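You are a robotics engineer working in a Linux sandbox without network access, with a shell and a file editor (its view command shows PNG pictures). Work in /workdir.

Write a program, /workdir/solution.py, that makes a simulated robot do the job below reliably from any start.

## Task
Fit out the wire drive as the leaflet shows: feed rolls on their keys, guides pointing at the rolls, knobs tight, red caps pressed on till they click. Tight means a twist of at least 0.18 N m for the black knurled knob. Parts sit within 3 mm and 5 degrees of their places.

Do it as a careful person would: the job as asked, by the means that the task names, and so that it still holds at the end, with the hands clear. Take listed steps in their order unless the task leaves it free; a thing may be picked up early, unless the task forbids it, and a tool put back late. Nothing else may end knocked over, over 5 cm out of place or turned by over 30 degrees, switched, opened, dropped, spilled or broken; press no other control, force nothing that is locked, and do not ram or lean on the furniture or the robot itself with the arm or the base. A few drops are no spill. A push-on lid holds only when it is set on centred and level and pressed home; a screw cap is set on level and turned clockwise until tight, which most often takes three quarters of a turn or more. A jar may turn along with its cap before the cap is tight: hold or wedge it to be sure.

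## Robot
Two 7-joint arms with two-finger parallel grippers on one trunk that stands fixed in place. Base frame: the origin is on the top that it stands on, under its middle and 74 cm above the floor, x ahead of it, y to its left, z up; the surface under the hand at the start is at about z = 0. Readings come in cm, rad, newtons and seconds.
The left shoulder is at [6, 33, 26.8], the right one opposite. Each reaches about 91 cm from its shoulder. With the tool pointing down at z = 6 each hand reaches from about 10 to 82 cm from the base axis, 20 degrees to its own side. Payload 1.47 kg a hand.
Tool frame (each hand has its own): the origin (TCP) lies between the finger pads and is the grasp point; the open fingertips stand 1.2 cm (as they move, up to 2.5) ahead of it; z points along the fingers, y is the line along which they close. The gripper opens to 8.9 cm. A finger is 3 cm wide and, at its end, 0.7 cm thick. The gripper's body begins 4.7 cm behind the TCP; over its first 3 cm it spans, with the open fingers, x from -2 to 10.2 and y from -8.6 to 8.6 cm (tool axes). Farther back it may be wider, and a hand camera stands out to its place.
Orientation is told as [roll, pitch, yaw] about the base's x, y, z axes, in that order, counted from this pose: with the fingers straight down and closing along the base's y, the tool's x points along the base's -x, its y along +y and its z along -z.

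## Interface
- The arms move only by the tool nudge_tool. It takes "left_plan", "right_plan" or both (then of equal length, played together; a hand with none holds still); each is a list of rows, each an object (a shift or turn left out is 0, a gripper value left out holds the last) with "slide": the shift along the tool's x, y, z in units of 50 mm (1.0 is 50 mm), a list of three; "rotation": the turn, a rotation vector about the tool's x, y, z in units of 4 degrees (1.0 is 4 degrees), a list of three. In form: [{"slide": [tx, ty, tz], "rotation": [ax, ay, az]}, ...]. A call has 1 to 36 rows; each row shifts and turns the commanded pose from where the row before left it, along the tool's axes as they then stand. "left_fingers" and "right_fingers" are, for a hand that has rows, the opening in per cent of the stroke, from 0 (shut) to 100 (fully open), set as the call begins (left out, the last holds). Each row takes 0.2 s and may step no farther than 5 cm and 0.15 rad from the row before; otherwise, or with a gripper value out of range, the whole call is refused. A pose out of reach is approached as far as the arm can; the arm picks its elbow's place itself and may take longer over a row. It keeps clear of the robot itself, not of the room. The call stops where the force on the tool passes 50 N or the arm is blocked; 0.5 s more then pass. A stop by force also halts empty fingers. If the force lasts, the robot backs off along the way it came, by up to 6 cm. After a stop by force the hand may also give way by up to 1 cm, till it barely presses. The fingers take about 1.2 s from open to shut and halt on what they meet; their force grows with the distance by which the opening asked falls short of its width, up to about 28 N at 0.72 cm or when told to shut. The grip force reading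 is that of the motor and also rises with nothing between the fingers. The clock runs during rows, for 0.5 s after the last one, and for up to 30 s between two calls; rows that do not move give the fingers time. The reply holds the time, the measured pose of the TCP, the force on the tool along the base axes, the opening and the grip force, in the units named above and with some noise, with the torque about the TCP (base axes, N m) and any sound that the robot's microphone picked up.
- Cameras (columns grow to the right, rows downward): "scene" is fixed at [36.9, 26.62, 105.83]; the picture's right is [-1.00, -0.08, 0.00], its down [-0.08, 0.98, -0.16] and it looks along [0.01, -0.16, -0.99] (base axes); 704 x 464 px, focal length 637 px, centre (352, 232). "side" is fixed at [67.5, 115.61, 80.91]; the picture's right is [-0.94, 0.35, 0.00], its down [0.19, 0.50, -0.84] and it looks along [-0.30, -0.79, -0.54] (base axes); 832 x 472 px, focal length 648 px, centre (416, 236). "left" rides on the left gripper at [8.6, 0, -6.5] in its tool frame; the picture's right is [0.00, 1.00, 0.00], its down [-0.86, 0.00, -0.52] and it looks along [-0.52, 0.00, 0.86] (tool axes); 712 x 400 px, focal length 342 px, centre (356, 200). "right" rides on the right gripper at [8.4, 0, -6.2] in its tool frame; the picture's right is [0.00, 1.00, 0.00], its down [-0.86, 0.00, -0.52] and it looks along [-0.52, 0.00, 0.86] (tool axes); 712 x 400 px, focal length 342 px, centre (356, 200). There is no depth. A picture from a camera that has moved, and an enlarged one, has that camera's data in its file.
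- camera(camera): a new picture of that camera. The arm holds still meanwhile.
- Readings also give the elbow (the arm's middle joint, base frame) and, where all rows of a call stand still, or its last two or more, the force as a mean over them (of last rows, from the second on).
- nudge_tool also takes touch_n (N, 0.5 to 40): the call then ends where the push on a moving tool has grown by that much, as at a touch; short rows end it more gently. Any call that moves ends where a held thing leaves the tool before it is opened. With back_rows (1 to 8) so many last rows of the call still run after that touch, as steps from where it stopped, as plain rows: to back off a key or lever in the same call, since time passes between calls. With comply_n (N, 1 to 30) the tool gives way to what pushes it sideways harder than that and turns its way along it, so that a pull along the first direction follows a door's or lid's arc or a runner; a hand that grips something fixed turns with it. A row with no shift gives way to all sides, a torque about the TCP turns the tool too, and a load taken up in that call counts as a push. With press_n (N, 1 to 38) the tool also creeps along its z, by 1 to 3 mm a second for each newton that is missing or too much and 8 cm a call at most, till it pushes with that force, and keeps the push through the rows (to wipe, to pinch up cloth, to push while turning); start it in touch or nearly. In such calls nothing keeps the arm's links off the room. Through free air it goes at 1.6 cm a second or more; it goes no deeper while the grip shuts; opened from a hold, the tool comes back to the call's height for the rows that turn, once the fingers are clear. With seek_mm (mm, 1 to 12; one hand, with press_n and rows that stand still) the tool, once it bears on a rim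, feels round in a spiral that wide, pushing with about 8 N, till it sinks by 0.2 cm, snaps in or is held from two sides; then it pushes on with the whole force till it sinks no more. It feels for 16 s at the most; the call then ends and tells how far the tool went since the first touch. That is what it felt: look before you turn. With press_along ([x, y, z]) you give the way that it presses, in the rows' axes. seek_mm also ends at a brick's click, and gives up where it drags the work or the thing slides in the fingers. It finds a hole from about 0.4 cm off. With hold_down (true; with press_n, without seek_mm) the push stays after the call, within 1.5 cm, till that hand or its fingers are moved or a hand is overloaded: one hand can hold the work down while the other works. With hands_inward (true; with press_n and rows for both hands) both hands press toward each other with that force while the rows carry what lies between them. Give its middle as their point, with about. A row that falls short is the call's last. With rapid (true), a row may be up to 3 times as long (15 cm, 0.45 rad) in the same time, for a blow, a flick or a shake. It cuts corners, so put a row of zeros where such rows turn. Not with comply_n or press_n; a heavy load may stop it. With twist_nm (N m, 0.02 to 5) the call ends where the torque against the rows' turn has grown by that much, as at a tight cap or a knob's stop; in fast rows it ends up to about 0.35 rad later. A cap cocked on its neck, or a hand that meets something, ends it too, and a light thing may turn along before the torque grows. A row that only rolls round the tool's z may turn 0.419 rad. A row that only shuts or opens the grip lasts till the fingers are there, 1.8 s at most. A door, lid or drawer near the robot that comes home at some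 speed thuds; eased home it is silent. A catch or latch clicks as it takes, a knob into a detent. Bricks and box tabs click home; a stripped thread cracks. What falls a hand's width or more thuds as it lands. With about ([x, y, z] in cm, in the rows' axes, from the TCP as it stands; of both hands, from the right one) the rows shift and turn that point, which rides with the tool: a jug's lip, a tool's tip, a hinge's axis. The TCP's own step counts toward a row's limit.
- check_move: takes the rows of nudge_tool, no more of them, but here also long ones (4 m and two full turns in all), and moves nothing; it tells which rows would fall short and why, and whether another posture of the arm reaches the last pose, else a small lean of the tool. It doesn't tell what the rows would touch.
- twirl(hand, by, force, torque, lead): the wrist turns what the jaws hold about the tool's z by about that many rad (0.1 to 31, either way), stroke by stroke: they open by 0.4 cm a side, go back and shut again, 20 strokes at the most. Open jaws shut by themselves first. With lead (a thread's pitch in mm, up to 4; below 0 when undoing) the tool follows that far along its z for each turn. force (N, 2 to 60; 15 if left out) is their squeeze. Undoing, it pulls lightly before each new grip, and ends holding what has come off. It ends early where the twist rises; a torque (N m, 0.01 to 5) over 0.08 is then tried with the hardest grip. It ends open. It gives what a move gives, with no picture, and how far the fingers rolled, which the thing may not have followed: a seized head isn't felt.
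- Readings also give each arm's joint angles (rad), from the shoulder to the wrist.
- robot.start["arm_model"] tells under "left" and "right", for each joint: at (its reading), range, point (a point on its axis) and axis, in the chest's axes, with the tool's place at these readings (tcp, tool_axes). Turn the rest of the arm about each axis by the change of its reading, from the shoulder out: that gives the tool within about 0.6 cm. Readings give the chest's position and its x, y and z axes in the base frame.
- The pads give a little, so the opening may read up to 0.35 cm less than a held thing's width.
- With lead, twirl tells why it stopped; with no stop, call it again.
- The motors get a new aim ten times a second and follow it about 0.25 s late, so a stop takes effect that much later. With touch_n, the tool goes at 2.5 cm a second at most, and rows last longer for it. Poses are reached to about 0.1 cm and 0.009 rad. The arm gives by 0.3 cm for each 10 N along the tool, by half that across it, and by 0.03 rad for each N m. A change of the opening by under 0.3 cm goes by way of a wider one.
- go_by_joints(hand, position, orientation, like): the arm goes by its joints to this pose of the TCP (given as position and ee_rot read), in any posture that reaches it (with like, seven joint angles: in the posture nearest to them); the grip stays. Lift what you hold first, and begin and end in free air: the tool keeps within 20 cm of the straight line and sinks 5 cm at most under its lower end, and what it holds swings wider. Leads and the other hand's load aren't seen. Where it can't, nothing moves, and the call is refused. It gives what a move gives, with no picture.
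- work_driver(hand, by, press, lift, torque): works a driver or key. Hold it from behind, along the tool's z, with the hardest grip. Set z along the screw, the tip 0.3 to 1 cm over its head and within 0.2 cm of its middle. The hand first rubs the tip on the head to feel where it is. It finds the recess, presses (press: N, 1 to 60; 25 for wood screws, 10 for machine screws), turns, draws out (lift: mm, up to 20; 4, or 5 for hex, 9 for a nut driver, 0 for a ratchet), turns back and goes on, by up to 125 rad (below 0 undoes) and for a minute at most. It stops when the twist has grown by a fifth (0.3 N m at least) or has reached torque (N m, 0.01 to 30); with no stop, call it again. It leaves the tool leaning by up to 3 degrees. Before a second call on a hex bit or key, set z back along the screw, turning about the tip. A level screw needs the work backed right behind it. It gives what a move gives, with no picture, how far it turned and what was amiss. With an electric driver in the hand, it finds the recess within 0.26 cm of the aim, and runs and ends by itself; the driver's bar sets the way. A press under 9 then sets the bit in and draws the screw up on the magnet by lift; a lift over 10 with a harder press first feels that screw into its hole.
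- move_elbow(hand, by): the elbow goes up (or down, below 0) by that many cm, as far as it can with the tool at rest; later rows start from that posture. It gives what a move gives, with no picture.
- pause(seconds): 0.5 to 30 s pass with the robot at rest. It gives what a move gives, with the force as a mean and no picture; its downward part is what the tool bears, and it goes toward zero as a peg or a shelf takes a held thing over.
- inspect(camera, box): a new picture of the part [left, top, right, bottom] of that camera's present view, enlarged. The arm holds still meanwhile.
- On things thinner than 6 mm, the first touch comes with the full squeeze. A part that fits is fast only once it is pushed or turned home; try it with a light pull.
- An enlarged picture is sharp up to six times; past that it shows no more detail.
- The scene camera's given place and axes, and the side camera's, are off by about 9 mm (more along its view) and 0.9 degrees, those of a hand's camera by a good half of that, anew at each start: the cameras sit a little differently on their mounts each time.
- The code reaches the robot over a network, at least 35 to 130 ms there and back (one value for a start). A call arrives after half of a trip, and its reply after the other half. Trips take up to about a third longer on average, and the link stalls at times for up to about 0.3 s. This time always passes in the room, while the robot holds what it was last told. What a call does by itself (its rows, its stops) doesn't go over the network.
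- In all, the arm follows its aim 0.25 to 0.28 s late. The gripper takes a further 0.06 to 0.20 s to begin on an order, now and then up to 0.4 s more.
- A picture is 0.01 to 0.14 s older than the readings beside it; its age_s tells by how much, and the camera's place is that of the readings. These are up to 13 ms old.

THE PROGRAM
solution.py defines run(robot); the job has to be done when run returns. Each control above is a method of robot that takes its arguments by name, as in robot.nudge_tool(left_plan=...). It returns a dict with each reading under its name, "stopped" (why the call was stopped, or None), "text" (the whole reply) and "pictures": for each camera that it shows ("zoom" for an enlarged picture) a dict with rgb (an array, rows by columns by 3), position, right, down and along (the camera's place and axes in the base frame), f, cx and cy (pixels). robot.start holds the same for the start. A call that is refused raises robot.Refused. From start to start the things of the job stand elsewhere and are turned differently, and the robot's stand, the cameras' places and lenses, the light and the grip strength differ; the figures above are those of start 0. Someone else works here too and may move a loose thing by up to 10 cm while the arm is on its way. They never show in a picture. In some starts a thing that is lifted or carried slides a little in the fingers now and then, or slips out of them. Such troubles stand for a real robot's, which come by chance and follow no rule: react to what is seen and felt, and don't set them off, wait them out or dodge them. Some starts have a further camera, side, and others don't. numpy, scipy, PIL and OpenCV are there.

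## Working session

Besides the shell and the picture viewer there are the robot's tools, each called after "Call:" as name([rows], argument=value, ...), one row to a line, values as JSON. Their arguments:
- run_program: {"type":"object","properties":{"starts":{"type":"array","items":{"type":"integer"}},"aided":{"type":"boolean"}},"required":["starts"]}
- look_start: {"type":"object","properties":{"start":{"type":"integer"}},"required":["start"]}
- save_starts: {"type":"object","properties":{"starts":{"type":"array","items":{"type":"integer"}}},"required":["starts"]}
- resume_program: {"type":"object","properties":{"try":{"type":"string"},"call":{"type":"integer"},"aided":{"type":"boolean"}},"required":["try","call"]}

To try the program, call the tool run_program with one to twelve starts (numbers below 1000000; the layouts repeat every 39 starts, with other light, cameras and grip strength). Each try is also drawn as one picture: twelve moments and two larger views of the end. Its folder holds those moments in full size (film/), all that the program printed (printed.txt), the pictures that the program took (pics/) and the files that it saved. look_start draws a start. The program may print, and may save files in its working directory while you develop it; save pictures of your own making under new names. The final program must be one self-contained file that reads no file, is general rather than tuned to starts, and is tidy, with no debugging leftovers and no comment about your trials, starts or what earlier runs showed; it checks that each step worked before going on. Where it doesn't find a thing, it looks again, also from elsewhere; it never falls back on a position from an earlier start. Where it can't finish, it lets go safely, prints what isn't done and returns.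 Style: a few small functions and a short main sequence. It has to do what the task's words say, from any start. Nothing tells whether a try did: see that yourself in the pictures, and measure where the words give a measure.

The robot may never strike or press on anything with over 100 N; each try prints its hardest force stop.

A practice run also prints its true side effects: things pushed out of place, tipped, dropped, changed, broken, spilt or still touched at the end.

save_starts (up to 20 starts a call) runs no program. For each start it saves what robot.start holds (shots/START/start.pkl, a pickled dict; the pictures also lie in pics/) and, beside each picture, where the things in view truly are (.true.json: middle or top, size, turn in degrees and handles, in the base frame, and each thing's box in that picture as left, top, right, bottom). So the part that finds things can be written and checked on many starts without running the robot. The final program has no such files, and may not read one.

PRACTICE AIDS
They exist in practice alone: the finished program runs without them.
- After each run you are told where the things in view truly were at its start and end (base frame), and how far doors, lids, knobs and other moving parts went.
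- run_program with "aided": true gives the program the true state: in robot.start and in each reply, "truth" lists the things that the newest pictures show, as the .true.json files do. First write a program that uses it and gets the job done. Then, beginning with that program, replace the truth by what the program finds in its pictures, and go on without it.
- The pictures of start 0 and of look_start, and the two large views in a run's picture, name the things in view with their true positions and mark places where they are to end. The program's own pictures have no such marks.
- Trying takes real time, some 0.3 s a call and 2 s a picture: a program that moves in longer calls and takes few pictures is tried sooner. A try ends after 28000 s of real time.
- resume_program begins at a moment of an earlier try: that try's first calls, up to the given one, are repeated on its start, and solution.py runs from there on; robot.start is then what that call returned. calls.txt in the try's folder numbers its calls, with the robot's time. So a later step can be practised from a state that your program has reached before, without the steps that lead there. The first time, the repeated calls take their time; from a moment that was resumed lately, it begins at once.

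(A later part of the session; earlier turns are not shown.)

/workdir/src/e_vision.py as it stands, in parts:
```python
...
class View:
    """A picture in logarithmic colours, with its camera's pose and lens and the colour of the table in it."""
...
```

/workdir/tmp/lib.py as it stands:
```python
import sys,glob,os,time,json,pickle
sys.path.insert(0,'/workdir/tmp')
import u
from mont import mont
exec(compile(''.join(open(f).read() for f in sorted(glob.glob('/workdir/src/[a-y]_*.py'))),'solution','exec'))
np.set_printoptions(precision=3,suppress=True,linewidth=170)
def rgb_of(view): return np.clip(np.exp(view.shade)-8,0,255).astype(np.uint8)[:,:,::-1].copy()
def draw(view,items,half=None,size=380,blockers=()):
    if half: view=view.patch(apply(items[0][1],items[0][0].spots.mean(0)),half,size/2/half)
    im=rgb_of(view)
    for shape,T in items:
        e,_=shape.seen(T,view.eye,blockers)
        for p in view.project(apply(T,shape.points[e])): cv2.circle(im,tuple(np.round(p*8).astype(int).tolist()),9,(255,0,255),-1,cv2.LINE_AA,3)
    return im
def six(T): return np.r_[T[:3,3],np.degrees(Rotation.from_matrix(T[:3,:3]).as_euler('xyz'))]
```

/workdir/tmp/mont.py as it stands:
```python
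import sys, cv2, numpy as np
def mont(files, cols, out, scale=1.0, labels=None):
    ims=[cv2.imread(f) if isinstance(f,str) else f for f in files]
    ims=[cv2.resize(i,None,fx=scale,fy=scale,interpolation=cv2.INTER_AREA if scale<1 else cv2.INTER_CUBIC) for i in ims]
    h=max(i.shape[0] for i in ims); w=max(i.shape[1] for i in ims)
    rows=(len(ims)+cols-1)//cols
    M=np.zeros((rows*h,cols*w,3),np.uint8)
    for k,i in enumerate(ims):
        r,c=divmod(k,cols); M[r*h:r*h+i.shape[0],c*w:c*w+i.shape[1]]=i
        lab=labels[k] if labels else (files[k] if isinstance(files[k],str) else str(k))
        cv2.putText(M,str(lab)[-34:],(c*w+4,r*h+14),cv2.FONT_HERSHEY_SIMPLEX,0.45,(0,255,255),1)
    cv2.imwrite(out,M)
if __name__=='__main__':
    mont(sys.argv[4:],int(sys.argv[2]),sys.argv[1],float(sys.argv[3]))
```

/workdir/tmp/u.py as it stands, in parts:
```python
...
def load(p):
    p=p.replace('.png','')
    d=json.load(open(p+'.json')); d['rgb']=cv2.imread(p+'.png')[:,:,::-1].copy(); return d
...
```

Call:
run_program(starts=[0,2,3,5,9,13,14,15,22,29,30,33], aided=true)

```text
start 0: the program ran to its end; ended at 104 s after 52 calls; force stops 0; side effects: none; picture: runs/009_start0/film.png
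truly, at the start (base frame, cm): silver feed roll middle [33.3, 35.2, 0.6], turned 143.0 degrees; black pressure roll middle [46.7, 25.5, 0.6], turned -168.0 degrees; silver feed roll middle [42.2, 35.3, 0.6], turned 86.0 degrees; black pressure roll middle [58.0, 29.3, 0.6], turned -54.0 degrees; yellow bridge middle [26.6, 26.4, 0.5], turned -156.0 degrees; green inlet guide middle [30.9, -0.9, 1.8], turned 163.0 degrees; white double guide middle [33.8, -8.0, 1.8], turned -144.0 degrees; brass outlet guide middle [10.3, 2.4, 1.8], turned 40.0 degrees; black knurled knob middle [13.3, 15.2, 1.3], turned -151.0 degrees; red axle cap middle [13.2, -0.7, 0.8], turned -137.0 degrees; black knurled knob middle [21.3, 9.6, 1.3], turned -8.0 degrees; red axle cap middle [16.7, -17.8, 0.8], turned -129.0 degrees; leaflet middle [60.4, 3.7, 13.3], turned -135.0 degrees
truly, at the end (base frame, cm): silver feed roll middle [33.3, 35.2, 0.6], turned 143.0 degrees; black pressure roll middle [46.7, 25.5, 0.6], turned -168.0 degrees; silver feed roll middle [42.2, 35.3, 0.6], turned 86.0 degrees; black pressure roll middle [58.0, 29.3, 0.6], turned -54.0 degrees; yellow bridge middle [26.6, 26.4, 0.5], turned -156.0 degrees; green inlet guide middle [30.9, -0.9, 1.8], turned 163.0 degrees; white double guide middle [33.8, -8.0, 1.8], turned -144.0 degrees; brass outlet guide middle [10.3, 2.4, 1.8], turned 40.0 degrees; black knurled knob middle [13.3, 15.2, 1.3], turned -151.0 degrees; red axle cap middle [13.2, -0.7, 0.8], turned -137.0 degrees; black knurled knob middle [21.3, 9.6, 1.3], turned -8.0 degrees; red axle cap middle [16.7, -17.8, 0.8], turned -129.0 degrees
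drive 0.9539748953974896
[  34.11    16.02     7.8      0.       0.    -134.125]
Trying another way: no clear way for the right arm
Trying another way: no clear way for the right arm
parked [-19.84 -22.2   36.  ] [ 2.196 -0.726  0.349  2.232  0.225  1.602 -1.854]
view 0.9543147208121827
view 0.9618320610687023
view 0.982367758186398
view 0.9655172413793104
calibration [-0.118  0.109 -0.94  -0.001  0.006  0.005  0.35  -1.259 -0.008] 0.013603701936420362
[  32.963   16.645    7.8      0.       0.    -134.608]
leaflet 0.8137806329328958
[  60.602    3.568   -0.       0.       0.    -134.608] [([60.4, 3.7, 13.3], -135.0)]
leaflet 0.6582034497894098
None [([60.4, 3.7, 13.3], -135.0)]
cpu 66 pictures 16 calls 52

start 2: the program ran to its end; ended at 3 s after 2 calls; force stops 0; side effects: none; picture: runs/009_start2/film.png
truly, at the start (base frame, cm): silver feed roll middle [18.8, -38.7, 0.6], turned -60.0 degrees; black pressure roll middle [24.6, -11.7, 0.6], turned -27.0 degrees; silver feed roll middle [18.0, -20.6, 0.6], turned -161.0 degrees; black pressure roll middle [10.4, -11.8, 0.6], turned -111.0 degrees; yellow bridge middle [16.6, -2.2, 0.5], turned 114.0 degrees; green inlet guide middle [44.3, -33.1, 0.7], turned 122.0 degrees; white double guide middle [60.7, -20.5, 1.8], turned -11.0 degrees; brass outlet guide middle [62.3, -28.1, 1.8], turned -109.0 degrees; black knurled knob middle [38.0, -43.8, 1.3], turned -45.0 degrees; red axle cap middle [34.0, -40.4, 0.8], turned -64.0 degrees; black knurled knob middle [49.8, -49.7, 1.3], turned 69.0 degrees; red axle cap middle [43.7, -37.0, 0.8], turned -132.0 degrees; leaflet middle [46.2, 3.3, 13.3], turned -54.0 degrees
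truly, at the end (base frame, cm): silver feed roll middle [18.8, -38.7, 0.6], turned -60.0 degrees; black pressure roll middle [24.6, -11.7, 0.6], turned -27.0 degrees; silver feed roll middle [18.0, -20.6, 0.6], turned -161.0 degrees; black pressure roll middle [10.4, -11.8, 0.6], turned -111.0 degrees; yellow bridge middle [16.6, -2.2, 0.5], turned 114.0 degrees; green inlet guide middle [44.3, -33.1, 0.7], turned 122.0 degrees; white double guide middle [60.7, -20.5, 1.8], turned -11.0 degrees; brass outlet guide middle [62.3, -28.1, 1.8], turned -109.0 degrees; black knurled knob middle [38.0, -43.8, 1.3], turned -45.0 degrees; red axle cap middle [34.0, -40.4, 0.8], turned -64.0 degrees; black knurled knob middle [49.8, -49.7, 1.3], turned 69.0 degrees; red axle cap middle [43.7, -37.0, 0.8], turned -132.0 degrees; leaflet middle [46.2, 3.3, 13.3], turned -54.0 degrees
drive 0.9587628865979382
[ 34.337 -22.771   7.8     0.      0.    -44.922]
Trying another way: no clear way for the left arm
Trying another way: no clear way for the left arm
Trying another way: no clear way for the left arm
Traceback (most recent call last):
  File "solution.py", line 869, in run
    try: _run(Spy(robot))
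         ~~~~^^^^^^^^^^^^
  File "solution.py", line 816, in run
    b.park(o);print('parked',o.tool[:3,3],o.q)
    ~~~~~~^^^
  File "solution.py", line 705, in park
    raise Failed(f"there is no room to park the {hand.name} arm")
<run_path>.Failed: there is no room to park the left arm
Traceback (most recent call last):
  File "solution.py", line 869, in run
    try: _run(Spy(robot))
         ~~~~^^^^^^^^^^^^
  File "solution.py", line 816, in run
    b.park(o);print('parked',o.tool[:3,3],o.q)
    ~~~~~~^^^
  File "solution.py", line 705, in park
    raise Failed(f"there is no room to park the {hand.name} arm")
<run_path>.Failed: there is no room to park the left arm

cpu 66 pictures 2 calls 2

start 3: the program ran to its end; ended at 3 s after 2 calls; force stops 0; side effects: none; picture: runs/009_start3/film.png
truly, at the start (base frame, cm): silver feed roll middle [14.1, 0.1, 0.6], turned 49.0 degrees; black pressure roll middle [30.1, -1.1, 0.6], turned 65.0 degrees; silver feed roll middle [18.5, -10.8, 0.6], turned 20.0 degrees; black pressure roll middle [16.4, 6.6, 0.6], turned -64.0 degrees; yellow bridge middle [7.6, -7.4, 0.5], turned 104.0 degrees; green inlet guide middle [49.4, -22.7, 2.0], turned 45.0 degrees; white double guide middle [63.7, -23.9, 1.8], turned -75.0 degrees; brass outlet guide middle [55.5, -27.9, 2.0], turned 45.0 degrees; black knurled knob middle [44.0, -35.4, 1.3], turned 51.0 degrees; red axle cap middle [46.5, -19.1, 0.8], turned 21.0 degrees; black knurled knob middle [54.0, -42.5, 1.3], turned -151.0 degrees; red axle cap middle [51.9, -32.2, 0.8], turned 86.0 degrees; leaflet middle [52.7, 3.7, 13.3], turned -53.0 degrees
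truly, at the end (base frame, cm): silver feed roll middle [14.1, 0.1, 0.6], turned 49.0 degrees; black pressure roll middle [30.1, -1.1, 0.6], turned 65.0 degrees; silver feed roll middle [18.5, -10.8, 0.6], turned 20.0 degrees; black pressure roll middle [16.4, 6.6, 0.6], turned -64.0 degrees; yellow bridge middle [7.6, -7.4, 0.5], turned 104.0 degrees; green inlet guide middle [49.4, -22.7, 2.0], turned 45.0 degrees; white double guide middle [63.7, -23.9, 1.8], turned -75.0 degrees; brass outlet guide middle [55.5, -27.9, 2.0], turned 45.0 degrees; black knurled knob middle [44.0, -35.4, 1.3], turned 51.0 degrees; red axle cap middle [46.5, -19.1, 0.8], turned 21.0 degrees; black knurled knob middle [54.0, -42.5, 1.3], turned -151.0 degrees; red axle cap middle [51.9, -32.2, 0.8], turned 86.0 degrees; leaflet middle [52.7, 3.7, 13.3], turned -53.0 degrees
drive 0.8807339449541285
[ 32.562 -17.557   7.8     0.      0.    -43.03 ]
Trying another way: no clear way for the left arm
Trying another way: no clear way for the left arm
Trying another way: no clear way for the left arm
Traceback (most recent call last):
  File "solution.py", line 869, in run
    try: _run(Spy(robot))
         ~~~~^^^^^^^^^^^^
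  File "solution.py", line 816, in run
    b.park(o);print('parked',o.tool[:3,3],o.q)
    ~~~~~~^^^
  File "solution.py", line 705, in park
    raise Failed(f"there is no room to park the {hand.name} arm")
<run_path>.Failed: there is no room to park the left arm
Traceback (most recent call last):
  File "solution.py", line 869, in run
    try: _run(Spy(robot))
         ~~~~^^^^^^^^^^^^
  File "solution.py", line 816, in run
    b.park(o);print('parked',o.tool[:3,3],o.q)
    ~~~~~~^^^
  File "solution.py", line 705, in park
    raise Failed(f"there is no room to park the {hand.name} arm")
<run_path>.Failed: there is no room to park the left arm

cpu 65 pictures 2 calls 2

start 5: the program ran to its end; ended at 88 s after 53 calls; force stops 0; side effects: none; picture: runs/009_start5/film.png
truly, at the start (base frame, cm): silver feed roll middle [5.9, -14.8, 0.6], turned 86.0 degrees; black pressure roll middle [17.1, -14.2, 0.6], turned 66.0 degrees; silver feed roll middle [-10.9, -5.9, 0.6], turned 64.0 degrees; black pressure roll middle [8.1, 6.8, 0.6], turned 130.0 degrees; yellow bridge middle [19.1, 15.4, 0.5], turned -99.0 degrees; green inlet guide middle [40.2, -14.5, 1.8], turned -91.0 degrees; white double guide middle [44.9, -18.7, 2.0], turned 45.0 degrees; brass outlet guide middle [48.4, -20.9, 2.0], turned 45.0 degrees; black knurled knob middle [23.7, -24.9, 1.3], turned -117.0 degrees; red axle cap middle [29.4, -26.4, 0.8], turned -8.0 degrees; black knurled knob middle [42.3, -33.5, 1.3], turned 43.0 degrees; red axle cap middle [37.2, -20.3, 0.8], turned 48.0 degrees; leaflet middle [54.3, 1.6, 13.3], turned -55.0 degrees
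truly, at the end (base frame, cm): silver feed roll middle [5.9, -14.8, 0.6], turned 86.0 degrees; black pressure roll middle [17.1, -14.2, 0.6], turned 66.0 degrees; silver feed roll middle [-10.9, -5.9, 0.6], turned 64.0 degrees; black pressure roll middle [8.1, 6.8, 0.6], turned 130.0 degrees; yellow bridge middle [19.1, 15.4, 0.5], turned -99.0 degrees; green inlet guide middle [40.2, -14.5, 1.8], turned -91.0 degrees; white double guide middle [44.9, -18.7, 2.0], turned 45.0 degrees; brass outlet guide middle [48.4, -20.9, 2.0], turned 45.0 degrees; black knurled knob middle [23.7, -24.9, 1.3], turned -117.0 degrees; red axle cap middle [29.4, -26.4, 0.8], turned -8.0 degrees; black knurled knob middle [42.3, -33.5, 1.3], turned 43.0 degrees; red axle cap middle [37.2, -20.3, 0.8], turned 48.0 degrees
drive 0.8984198645598194
[ 25.282  -9.31    7.8     0.      0.    -44.781]
parked [-22.    33.    36.03] [ 2.628 -0.716  0.325  2.231  0.211  1.6   -1.831]
view 0.8333333333333334
view 0.9273182957393483
view 0.8847117794486216
view 0.9015151515151515
calibration [ 0.139 -0.061  0.523  0.002 -0.001 -0.002  0.562  0.213 -0.003] 0.02167991267238921
[ 25.831  -9.555   7.8     0.      0.    -44.927]
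leaflet 0.42652452802279284
None [([54.3, 1.6, 13.3], -55.0)]
leaflet 0.6221528452700303
None [([54.3, 1.6, 13.3], -55.0)]
cpu 31 pictures 16 calls 53

start 9: the program ran to its end; ended at 97 s after 54 calls; force stops 0; side effects: none; picture: runs/009_start9/film.png
truly, at the start (base frame, cm): silver feed roll middle [17.4, -15.6, 0.6], turned 79.0 degrees; black pressure roll middle [13.2, -0.5, 0.6], turned -120.0 degrees; silver feed roll middle [-1.2, -13.8, 0.6], turned -30.0 degrees; black pressure roll middle [6.6, 10.1, 0.6], turned -173.0 degrees; yellow bridge middle [20.8, 13.2, 0.5], turned 168.0 degrees; green inlet guide middle [39.0, -13.2, 0.7], turned -124.0 degrees; white double guide middle [44.9, -18.7, 2.0], turned 45.0 degrees; brass outlet guide middle [35.0, -28.9, 1.8], turned -79.0 degrees; black knurled knob middle [31.5, -23.5, 1.3], turned 62.0 degrees; red axle cap middle [37.2, -10.1, 0.8], turned 153.0 degrees; black knurled knob middle [24.6, -32.7, 1.3], turned 124.0 degrees; red axle cap middle [44.8, -27.7, 0.8], turned -74.0 degrees; leaflet middle [53.4, 5.0, 13.3], turned -59.0 degrees
truly, at the end (base frame, cm): silver feed roll middle [17.4, -15.6, 0.6], turned 79.0 degrees; black pressure roll middle [13.2, -0.5, 0.6], turned -120.0 degrees; silver feed roll middle [-1.2, -13.8, 0.6], turned -30.0 degrees; black pressure roll middle [6.6, 10.1, 0.6], turned -173.0 degrees; yellow bridge middle [20.8, 13.2, 0.5], turned 168.0 degrees; green inlet guide middle [39.0, -13.2, 0.7], turned -124.0 degrees; white double guide middle [44.9, -18.7, 2.0], turned 45.0 degrees; brass outlet guide middle [35.0, -28.9, 1.8], turned -79.0 degrees; black knurled knob middle [31.5, -23.5, 1.3], turned 62.0 degrees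; red axle cap middle [37.2, -10.1, 0.8], turned 153.0 degrees; black knurled knob middle [24.6, -32.7, 1.3], turned 124.0 degrees; red axle cap middle [44.8, -27.7, 0.8], turned -74.0 degrees
drive 0.687089715536105
[ 24.39   -9.785   7.8     0.      0.    -44.575]
parked [-22.01  32.99  35.98] [ 2.63  -0.717  0.323  2.234  0.213  1.595 -1.833]
view 0.9382716049382716
view 0.9477611940298507
view 0.9616368286445013
view 0.9461538461538461
calibration [-0.146  0.39  -0.76  -0.006 -0.002 -0.     0.8    1.164  0.006] 0.016624809967305358
[ 25.777  -9.518   7.8     0.      0.    -44.256]
leaflet 0.5234740538446331
None [([53.4, 5.0, 13.3], -59.0)]
leaflet 0.5871036212712817
None [([53.4, 5.0, 13.3], -59.0)]
cpu 36 pictures 16 calls 54

start 13: the program ran to its end; ended at 69 s after 50 calls; force stops 0; side effects: none; picture: runs/009_start13/film.png
truly, at the start (base frame, cm): silver feed roll middle [9.9, -21.5, 0.6], turned -163.0 degrees; black pressure roll middle [38.9, -20.6, 0.6], turned -80.0 degrees; silver feed roll middle [6.8, -8.0, 0.6], turned 7.0 degrees; black pressure roll middle [36.1, -2.9, 0.6], turned -91.0 degrees; yellow bridge middle [27.2, 2.3, 0.5], turned -36.0 degrees; green inlet guide middle [37.3, -32.5, 1.8], turned 141.0 degrees; white double guide middle [34.7, -57.8, 1.8], turned -7.0 degrees; brass outlet guide middle [46.6, -51.1, 1.8], turned 148.0 degrees; black knurled knob middle [29.8, -42.6, 1.3], turned -44.0 degrees; red axle cap middle [22.2, -40.7, 0.8], turned 142.0 degrees; black knurled knob middle [12.1, -41.2, 1.3], turned -100.0 degrees; red axle cap middle [25.9, -59.9, 0.8], turned -132.0 degrees; leaflet middle [56.5, -25.4, 13.3], turned -100.0 degrees
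truly, at the end (base frame, cm): silver feed roll middle [9.9, -21.5, 0.6], turned -163.0 degrees; black pressure roll middle [38.9, -20.6, 0.6], turned -80.0 degrees; silver feed roll middle [6.8, -8.0, 0.6], turned 7.0 degrees; black pressure roll middle [36.1, -2.9, 0.6], turned -91.0 degrees; yellow bridge middle [27.2, 2.3, 0.5], turned -36.0 degrees; green inlet guide middle [37.3, -32.5, 1.8], turned 141.0 degrees; white double guide middle [34.7, -57.8, 1.8], turned -7.0 degrees; brass outlet guide middle [46.6, -51.1, 1.8], turned 148.0 degrees; black knurled knob middle [29.8, -42.6, 1.3], turned -44.0 degrees; red axle cap middle [22.2, -40.7, 0.8], turned 142.0 degrees; black knurled knob middle [12.1, -41.2, 1.3], turned -100.0 degrees; red axle cap middle [25.9, -59.9, 0.8], turned -132.0 degrees
drive 0.9505154639175257
[ 27.037 -25.128   7.8     0.      0.    -90.532]
parked [31.85 43.74 36.04] [-0.408 -0.663  0.009  2.238  0.007  1.567 -1.581]
view 0.9018087855297158
view 0.9580246913580247
view 0.9434447300771208
view 0.9404466501240695
calibration [-0.316  0.461  0.127 -0.    -0.009 -0.001 -0.13  -0.557  0.013] 0.01857556641693521
[ 26.481 -24.993   7.8     0.      0.    -89.801]
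leaflet 0.7720988814136811
[ 56.689 -25.375  -0.      0.      0.    -99.541] [([56.5, -25.4, 13.3], -100.0)]
leaflet 0.6768264290633851
[ 58.159 -25.014  -0.      0.      0.    -95.203] [([56.5, -25.4, 13.3], -100.0)]
cpu 22 pictures 16 calls 50

start 14: the program ran to its end; ended at 87 s after 51 calls; force stops 0; side effects: none; picture: runs/009_start14/film.png
truly, at the start (base frame, cm): silver feed roll middle [20.0, -16.8, 0.6], turned -99.0 degrees; black pressure roll middle [15.7, 0.3, 0.6], turned -161.0 degrees; silver feed roll middle [9.7, -11.0, 0.6], turned 123.0 degrees; black pressure roll middle [4.6, 15.0, 0.6], turned 77.0 degrees; yellow bridge middle [28.9, 9.3, 0.5], turned 103.0 degrees; green inlet guide middle [40.5, -3.9, 1.8], turned -43.0 degrees; white double guide middle [45.4, -10.3, 1.8], turned 134.0 degrees; brass outlet guide middle [52.9, -26.9, 1.8], turned 3.0 degrees; black knurled knob middle [21.6, -32.2, 1.3], turned -137.0 degrees; red axle cap middle [26.5, -23.8, 0.8], turned -170.0 degrees; black knurled knob middle [28.8, -36.5, 1.3], turned 122.0 degrees; red axle cap middle [46.0, -25.7, 0.8], turned -123.0 degrees; leaflet middle [53.2, 7.1, 13.3], turned -48.0 degrees
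truly, at the end (base frame, cm): silver feed roll middle [20.0, -16.8, 0.6], turned -99.0 degrees; black pressure roll middle [15.7, 0.3, 0.6], turned -161.0 degrees; silver feed roll middle [9.7, -11.0, 0.6], turned 123.0 degrees; black pressure roll middle [4.6, 15.0, 0.6], turned 77.0 degrees; yellow bridge middle [28.9, 9.3, 0.5], turned 103.0 degrees; green inlet guide middle [40.5, -3.9, 1.8], turned -43.0 degrees; white double guide middle [45.4, -10.3, 1.8], turned 134.0 degrees; brass outlet guide middle [52.9, -26.9, 1.8], turned 3.0 degrees; black knurled knob middle [21.6, -32.2, 1.3], turned -137.0 degrees; red axle cap middle [26.5, -23.8, 0.8], turned -170.0 degrees; black knurled knob middle [28.8, -36.5, 1.3], turned 122.0 degrees; red axle cap middle [46.0, -25.7, 0.8], turned -123.0 degrees
drive 0.9814432989690721
[ 25.838  -9.394   7.8     0.      0.    -44.347]
parked [-22.04  33.    36.04] [ 2.628 -0.714  0.323  2.231  0.211  1.599 -1.829]
view 0.9675810473815462
view 0.9603960396039604
view 0.9819121447028424
view 0.9625
calibration [ 0.111  0.021 -0.044  0.     0.005  0.001  0.102 -0.136 -0.009] 0.01424708860164991
[ 25.816  -9.562   7.8     0.      0.    -44.871]
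leaflet 0.815649702457531
[ 53.424   6.872  -0.      0.      0.    -47.245] [([53.2, 7.1, 13.3], -48.0)]
leaflet 0.6293899422859851
None [([53.2, 7.1, 13.3], -48.0)]
cpu 31 pictures 16 calls 51

start 15: the program ran to its end; ended at 68 s after 48 calls; force stops 0; side effects: none; picture: runs/009_start15/film.png
truly, at the start (base frame, cm): silver feed roll middle [23.6, -15.1, 0.6], turned 42.0 degrees; black pressure roll middle [32.4, -1.8, 0.6], turned -87.0 degrees; silver feed roll middle [26.6, 6.3, 0.6], turned -76.0 degrees; black pressure roll middle [41.7, 17.5, 0.6], turned -129.0 degrees; yellow bridge middle [35.0, -7.3, 0.5], turned 6.0 degrees; green inlet guide middle [42.0, -30.9, 1.8], turned 80.0 degrees; white double guide middle [38.5, -40.0, 2.0], turned 0.0 degrees; brass outlet guide middle [43.1, -44.2, 1.8], turned -46.0 degrees; black knurled knob middle [18.5, -27.4, 1.3], turned -83.0 degrees; red axle cap middle [45.5, -24.1, 0.8], turned -37.0 degrees; black knurled knob middle [32.7, -48.0, 1.3], turned -19.0 degrees; red axle cap middle [21.4, -41.6, 0.8], turned 165.0 degrees; leaflet middle [58.6, -17.3, 13.3], turned -90.0 degrees
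truly, at the end (base frame, cm): silver feed roll middle [23.6, -15.1, 0.6], turned 42.0 degrees; black pressure roll middle [32.4, -1.8, 0.6], turned -87.0 degrees; silver feed roll middle [26.6, 6.3, 0.6], turned -76.0 degrees; black pressure roll middle [41.7, 17.5, 0.6], turned -129.0 degrees; yellow bridge middle [35.0, -7.3, 0.5], turned 6.0 degrees; green inlet guide middle [42.0, -30.9, 1.8], turned 80.0 degrees; white double guide middle [38.5, -40.0, 2.0], turned 0.0 degrees; brass outlet guide middle [43.1, -44.2, 1.8], turned -46.0 degrees; black knurled knob middle [18.5, -27.4, 1.3], turned -83.0 degrees; red axle cap middle [45.5, -24.1, 0.8], turned -37.0 degrees; black knurled knob middle [32.7, -48.0, 1.3], turned -19.0 degrees; red axle cap middle [21.4, -41.6, 0.8], turned 165.0 degrees
drive 0.7738927738927739
[ 31.154 -20.235   7.8     0.      0.    -89.826]
parked [31.89 43.74 36.04] [-0.417 -0.663  0.014  2.239  0.01   1.566 -1.583]
view 0.9440203562340967
view 0.9673366834170855
view 0.9453125
view 0.9429280397022333
calibration [ 0.33   0.248 -0.226 -0.001  0.007  0.001 -0.219  0.309  0.003] 0.01479492682452982
[ 31.462 -20.015   7.8     0.      0.    -89.679]
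leaflet 0.6261270809142115
None [([58.6, -17.3, 13.3], -90.0)]
leaflet 0.6799136539593746
[ 59.537 -17.637  -0.      0.      0.    -88.37 ] [([58.6, -17.3, 13.3], -90.0)]
cpu 22 pictures 16 calls 48

start 22: the program ran to its end; ended at 71 s after 52 calls; force stops 0; side effects: none; picture: runs/009_start22/film.png
truly, at the start (base frame, cm): silver feed roll middle [15.9, -19.7, 0.6], turned 132.0 degrees; black pressure roll middle [38.5, -4.3, 0.6], turned -130.0 degrees; silver feed roll middle [8.8, 2.0, 0.6], turned 123.0 degrees; black pressure roll middle [26.5, -1.1, 0.6], turned -110.0 degrees; yellow bridge middle [29.1, 15.7, 0.5], turned -36.0 degrees; green inlet guide middle [35.9, -25.2, 1.8], turned 128.0 degrees; white double guide middle [29.8, -36.6, 1.8], turned 18.0 degrees; brass outlet guide middle [44.4, -36.5, 1.8], turned 97.0 degrees; black knurled knob middle [9.7, -19.7, 1.3], turned -94.0 degrees; red axle cap middle [36.1, -31.3, 0.8], turned -27.0 degrees; black knurled knob middle [23.8, -37.1, 1.3], turned -171.0 degrees; red axle cap middle [27.2, -42.5, 0.8], turned 26.0 degrees; leaflet middle [58.5, -27.9, 13.3], turned -92.0 degrees
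truly, at the end (base frame, cm): silver feed roll middle [15.9, -19.7, 0.6], turned 132.0 degrees; black pressure roll middle [38.5, -4.3, 0.6], turned -130.0 degrees; silver feed roll middle [8.8, 2.0, 0.6], turned 123.0 degrees; black pressure roll middle [26.5, -1.1, 0.6], turned -110.0 degrees; yellow bridge middle [29.1, 15.7, 0.5], turned -36.0 degrees; green inlet guide middle [35.9, -25.2, 1.8], turned 128.0 degrees; white double guide middle [29.8, -36.6, 1.8], turned 18.0 degrees; brass outlet guide middle [44.4, -36.5, 1.8], turned 97.0 degrees; black knurled knob middle [9.7, -19.7, 1.3], turned -94.0 degrees; red axle cap middle [36.1, -31.3, 0.8], turned -27.0 degrees; black knurled knob middle [23.8, -37.1, 1.3], turned -171.0 degrees; red axle cap middle [27.2, -42.5, 0.8], turned 26.0 degrees
drive 0.6094808126410836
[ 24.738 -20.07    7.8     0.      0.    -89.646]
parked [31.88 43.64 36.  ] [-0.41  -0.663  0.014  2.239  0.009  1.566 -1.58 ]
view 0.8284182305630027
view 0.9175
view 0.8814432989690721
view 0.8916876574307305
calibration [ 0.376  0.641 -0.451 -0.005  0.006  0.    -0.063  1.776  0.002] 0.02230072723823776
[ 26.514 -19.996   7.8     0.      0.    -89.534]
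leaflet 0.4994782741563624
None [([58.5, -27.9, 13.3], -92.0)]
leaflet 0.5649351117139014
None [([58.5, -27.9, 13.3], -92.0)]
cpu 21 pictures 16 calls 52

start 29: the program ran to its end; ended at 74 s after 46 calls; force stops 0; side effects: none; picture: runs/009_start29/film.png
truly, at the start (base frame, cm): silver feed roll middle [28.1, -5.9, 0.6], turned 0.0 degrees; black pressure roll middle [34.7, -10.0, 0.6], turned -92.0 degrees; silver feed roll middle [8.8, -14.9, 0.6], turned -153.0 degrees; black pressure roll middle [19.9, -13.1, 0.6], turned -100.0 degrees; yellow bridge middle [35.7, 1.9, 0.5], turned 17.0 degrees; green inlet guide middle [43.9, -45.3, 0.7], turned 52.0 degrees; white double guide middle [31.2, -52.4, 1.8], turned 81.0 degrees; brass outlet guide middle [42.2, -60.9, 1.8], turned -42.0 degrees; black knurled knob middle [21.3, -27.7, 1.3], turned 108.0 degrees; red axle cap middle [20.7, -35.6, 0.8], turned -27.0 degrees; black knurled knob middle [20.9, -43.7, 1.3], turned 163.0 degrees; red axle cap middle [43.3, -53.2, 0.8], turned 24.0 degrees; leaflet middle [57.8, -33.7, 13.3], turned -89.0 degrees
truly, at the end (base frame, cm): silver feed roll middle [28.1, -5.9, 0.6], turned 0.0 degrees; black pressure roll middle [34.7, -10.0, 0.6], turned -92.0 degrees; silver feed roll middle [8.8, -14.9, 0.6], turned -153.0 degrees; black pressure roll middle [19.9, -13.1, 0.6], turned -100.0 degrees; yellow bridge middle [35.7, 1.9, 0.5], turned 17.0 degrees; green inlet guide middle [43.9, -45.3, 0.7], turned 52.0 degrees; white double guide middle [31.2, -52.4, 1.8], turned 81.0 degrees; brass outlet guide middle [42.2, -60.9, 1.8], turned -42.0 degrees; black knurled knob middle [21.3, -27.7, 1.3], turned 108.0 degrees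; red axle cap middle [20.7, -35.6, 0.8], turned -27.0 degrees; black knurled knob middle [20.9, -43.7, 1.3], turned 163.0 degrees; red axle cap middle [43.3, -53.2, 0.8], turned 24.0 degrees
drive 0.9216494845360824
[ 31.557 -25.97    7.8     0.      0.    -89.815]
parked [31.84 43.76 35.97] [-0.415 -0.665  0.014  2.241  0.009  1.564 -1.581]
view 0.8181818181818182
view 0.850632911392405
view 0.8637602179836512
view 0.8596491228070176
calibration [-0.114 -0.369 -0.287 -0.006 -0.006 -0.002 -0.97  -0.077  0.007] 0.02522144981327247
[ 31.477 -25.      7.8     0.      0.    -89.401]
leaflet 0.8148967784657611
[ 58.001 -33.538   0.      0.      0.    -87.027] [([57.8, -33.7, 13.3], -89.0)]
leaflet 0.5914133834597656
None [([57.8, -33.7, 13.3], -89.0)]
cpu 22 pictures 16 calls 46

start 30: the program ran to its end; ended at 109 s after 55 calls; force stops 0; side effects: none; picture: runs/009_start30/film.png
truly, at the start (base frame, cm): silver feed roll middle [38.8, 42.2, 0.6], turned -91.0 degrees; black pressure roll middle [50.0, 19.7, 0.6], turned 1.0 degrees; silver feed roll middle [51.2, 45.2, 0.6], turned -66.0 degrees; black pressure roll middle [48.9, 30.8, 0.6], turned -115.0 degrees; yellow bridge middle [22.1, 32.7, 0.5], turned 5.0 degrees; green inlet guide middle [46.8, 9.3, 1.8], turned 131.0 degrees; white double guide middle [25.7, 4.2, 1.8], turned -51.0 degrees; brass outlet guide middle [18.0, -7.6, 0.7], turned 86.0 degrees; black knurled knob middle [21.6, 17.1, 1.3], turned 122.0 degrees; red axle cap middle [34.8, 0.3, 0.8], turned -8.0 degrees; black knurled knob middle [16.4, 9.5, 1.3], turned -157.0 degrees; red axle cap middle [14.4, -2.2, 0.8], turned -99.0 degrees; leaflet middle [59.2, -3.6, 13.3], turned -140.0 degrees
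truly, at the end (base frame, cm): silver feed roll middle [38.8, 42.2, 0.6], turned -91.0 degrees; black pressure roll middle [50.0, 19.7, 0.6], turned 1.0 degrees; silver feed roll middle [51.2, 45.2, 0.6], turned -66.0 degrees; black pressure roll middle [48.9, 30.8, 0.6], turned -115.0 degrees; yellow bridge middle [22.1, 32.7, 0.5], turned 5.0 degrees; green inlet guide middle [46.8, 9.3, 1.8], turned 131.0 degrees; white double guide middle [25.7, 4.2, 1.8], turned -51.0 degrees; brass outlet guide middle [18.0, -7.6, 0.7], turned 86.0 degrees; black knurled knob middle [21.6, 17.1, 1.3], turned 122.0 degrees; red axle cap middle [34.8, 0.3, 0.8], turned -8.0 degrees; black knurled knob middle [16.4, 9.5, 1.3], turned -157.0 degrees; red axle cap middle [14.4, -2.2, 0.8], turned -99.0 degrees
drive 0.8325991189427313
[  33.722   16.878    7.8      0.       0.    -134.424]
Trying another way: no clear way for the right arm
Trying another way: no clear way for the right arm
parked [-19.91 -22.28  35.97] [ 2.197 -0.726  0.349  2.234  0.229  1.6   -1.847]
view 0.979746835443038
view 0.9797979797979798
view 0.967741935483871
view 0.9720101781170484
calibration [ 0.058 -0.643 -1.125 -0.008 -0.001 -0.004  0.724 -0.424 -0.002] 0.014463790656225016
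[  32.912   16.658    7.8      0.       0.    -134.515]
leaflet 0.5680088761849439
None [([59.2, -3.6, 13.3], -140.0)]
leaflet 0.6563093925077714
None [([59.2, -3.6, 13.3], -140.0)]
cpu 67 pictures 16 calls 55

start 33: the program ran to its end; ended at 69 s after 48 calls; force stops 0; side effects: none; picture: runs/009_start33/film.png
truly, at the start (base frame, cm): silver feed roll middle [21.0, -9.4, 0.6], turned -135.0 degrees; black pressure roll middle [35.4, -5.8, 0.6], turned -135.0 degrees; silver feed roll middle [25.2, 5.4, 0.6], turned 92.0 degrees; black pressure roll middle [25.9, -1.9, 0.6], turned 177.0 degrees; yellow bridge middle [37.2, 4.2, 0.5], turned -101.0 degrees; green inlet guide middle [40.9, -37.4, 0.7], turned 123.0 degrees; white double guide middle [38.5, -45.0, 2.0], turned 0.0 degrees; brass outlet guide middle [39.5, -49.0, 2.0], turned 0.0 degrees; black knurled knob middle [23.6, -33.5, 1.3], turned -87.0 degrees; red axle cap middle [27.0, -41.3, 0.8], turned -169.0 degrees; black knurled knob middle [8.3, -43.9, 1.3], turned -97.0 degrees; red axle cap middle [32.7, -41.5, 0.8], turned 133.0 degrees; leaflet middle [54.7, -20.3, 13.3], turned -89.0 degrees
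truly, at the end (base frame, cm): silver feed roll middle [21.0, -9.4, 0.6], turned -135.0 degrees; black pressure roll middle [35.4, -5.8, 0.6], turned -135.0 degrees; silver feed roll middle [25.2, 5.4, 0.6], turned 92.0 degrees; black pressure roll middle [25.9, -1.9, 0.6], turned 177.0 degrees; yellow bridge middle [37.2, 4.2, 0.5], turned -101.0 degrees; green inlet guide middle [40.9, -37.4, 0.7], turned 123.0 degrees; white double guide middle [38.5, -45.0, 2.0], turned 0.0 degrees; brass outlet guide middle [39.5, -49.0, 2.0], turned 0.0 degrees; black knurled knob middle [23.6, -33.5, 1.3], turned -87.0 degrees; red axle cap middle [27.0, -41.3, 0.8], turned -169.0 degrees; black knurled knob middle [8.3, -43.9, 1.3], turned -97.0 degrees; red axle cap middle [32.7, -41.5, 0.8], turned 133.0 degrees
drive 0.7751091703056768
[ 32.386 -23.117   7.8     0.      0.    -89.585]
parked [31.86 43.74 36.  ] [-0.415 -0.658  0.014  2.236  0.009  1.569 -1.583]
view 0.9664082687338501
view 0.9796954314720813
view 0.9718670076726342
view 0.9745547073791349
calibration [-0.393 -0.07  -0.129  0.019 -0.006 -0.     1.888 -0.889 -0.01 ] 0.012344597698910314
[ 31.51  -25.012   7.8     0.      0.    -90.139]
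leaflet 0.5538650736082067
None [([54.7, -20.3, 13.3], -89.0)]
leaflet 0.6824330320622315
[ 55.458 -20.267  -0.      0.      0.    -88.42 ] [([54.7, -20.3, 13.3], -89.0)]
cpu 21 pictures 16 calls 48
```

```bash
cd /workdir; cat >> tmp/lib.py <<'E'
def runlog(run):
    L=pickle.load(open(f'/workdir/runs/{run}/log.pkl','rb'))
    fs=[f for f in sorted(glob.glob(f'/workdir/runs/{run}/pics/*.png'),key=lambda f:int(os.path.basename(f).split('_')[0])) if not os.path.basename(f).startswith('000_')]
    for l,f in zip(L,fs[len(fs)-len(L):] if len(fs)>len(L) else fs): l['file']=f
    return L
def viewof(l): return View(np.log(np.float32(cv2.imread(l['file'])[:,:,::-1])+8),l['T'],l['f'],l['centre'])
class Fake:
    def __init__(s,n): s.start=pickle.load(open(f'/workdir/shots/{n%39}/start.pkl','rb'))
E
cat > tmp/t5.py <<'E'
from lib import *
fs=[]
for s in (5,22,29):
    L=runlog(f'009_start{s}');fs+=[L[i]['file'] for i in (6,7,8,10,11,14)]
mont(fs,3,'tmp/m1.png',.8)
E
python3 tmp/t5.py
```

```text
(no output)
```

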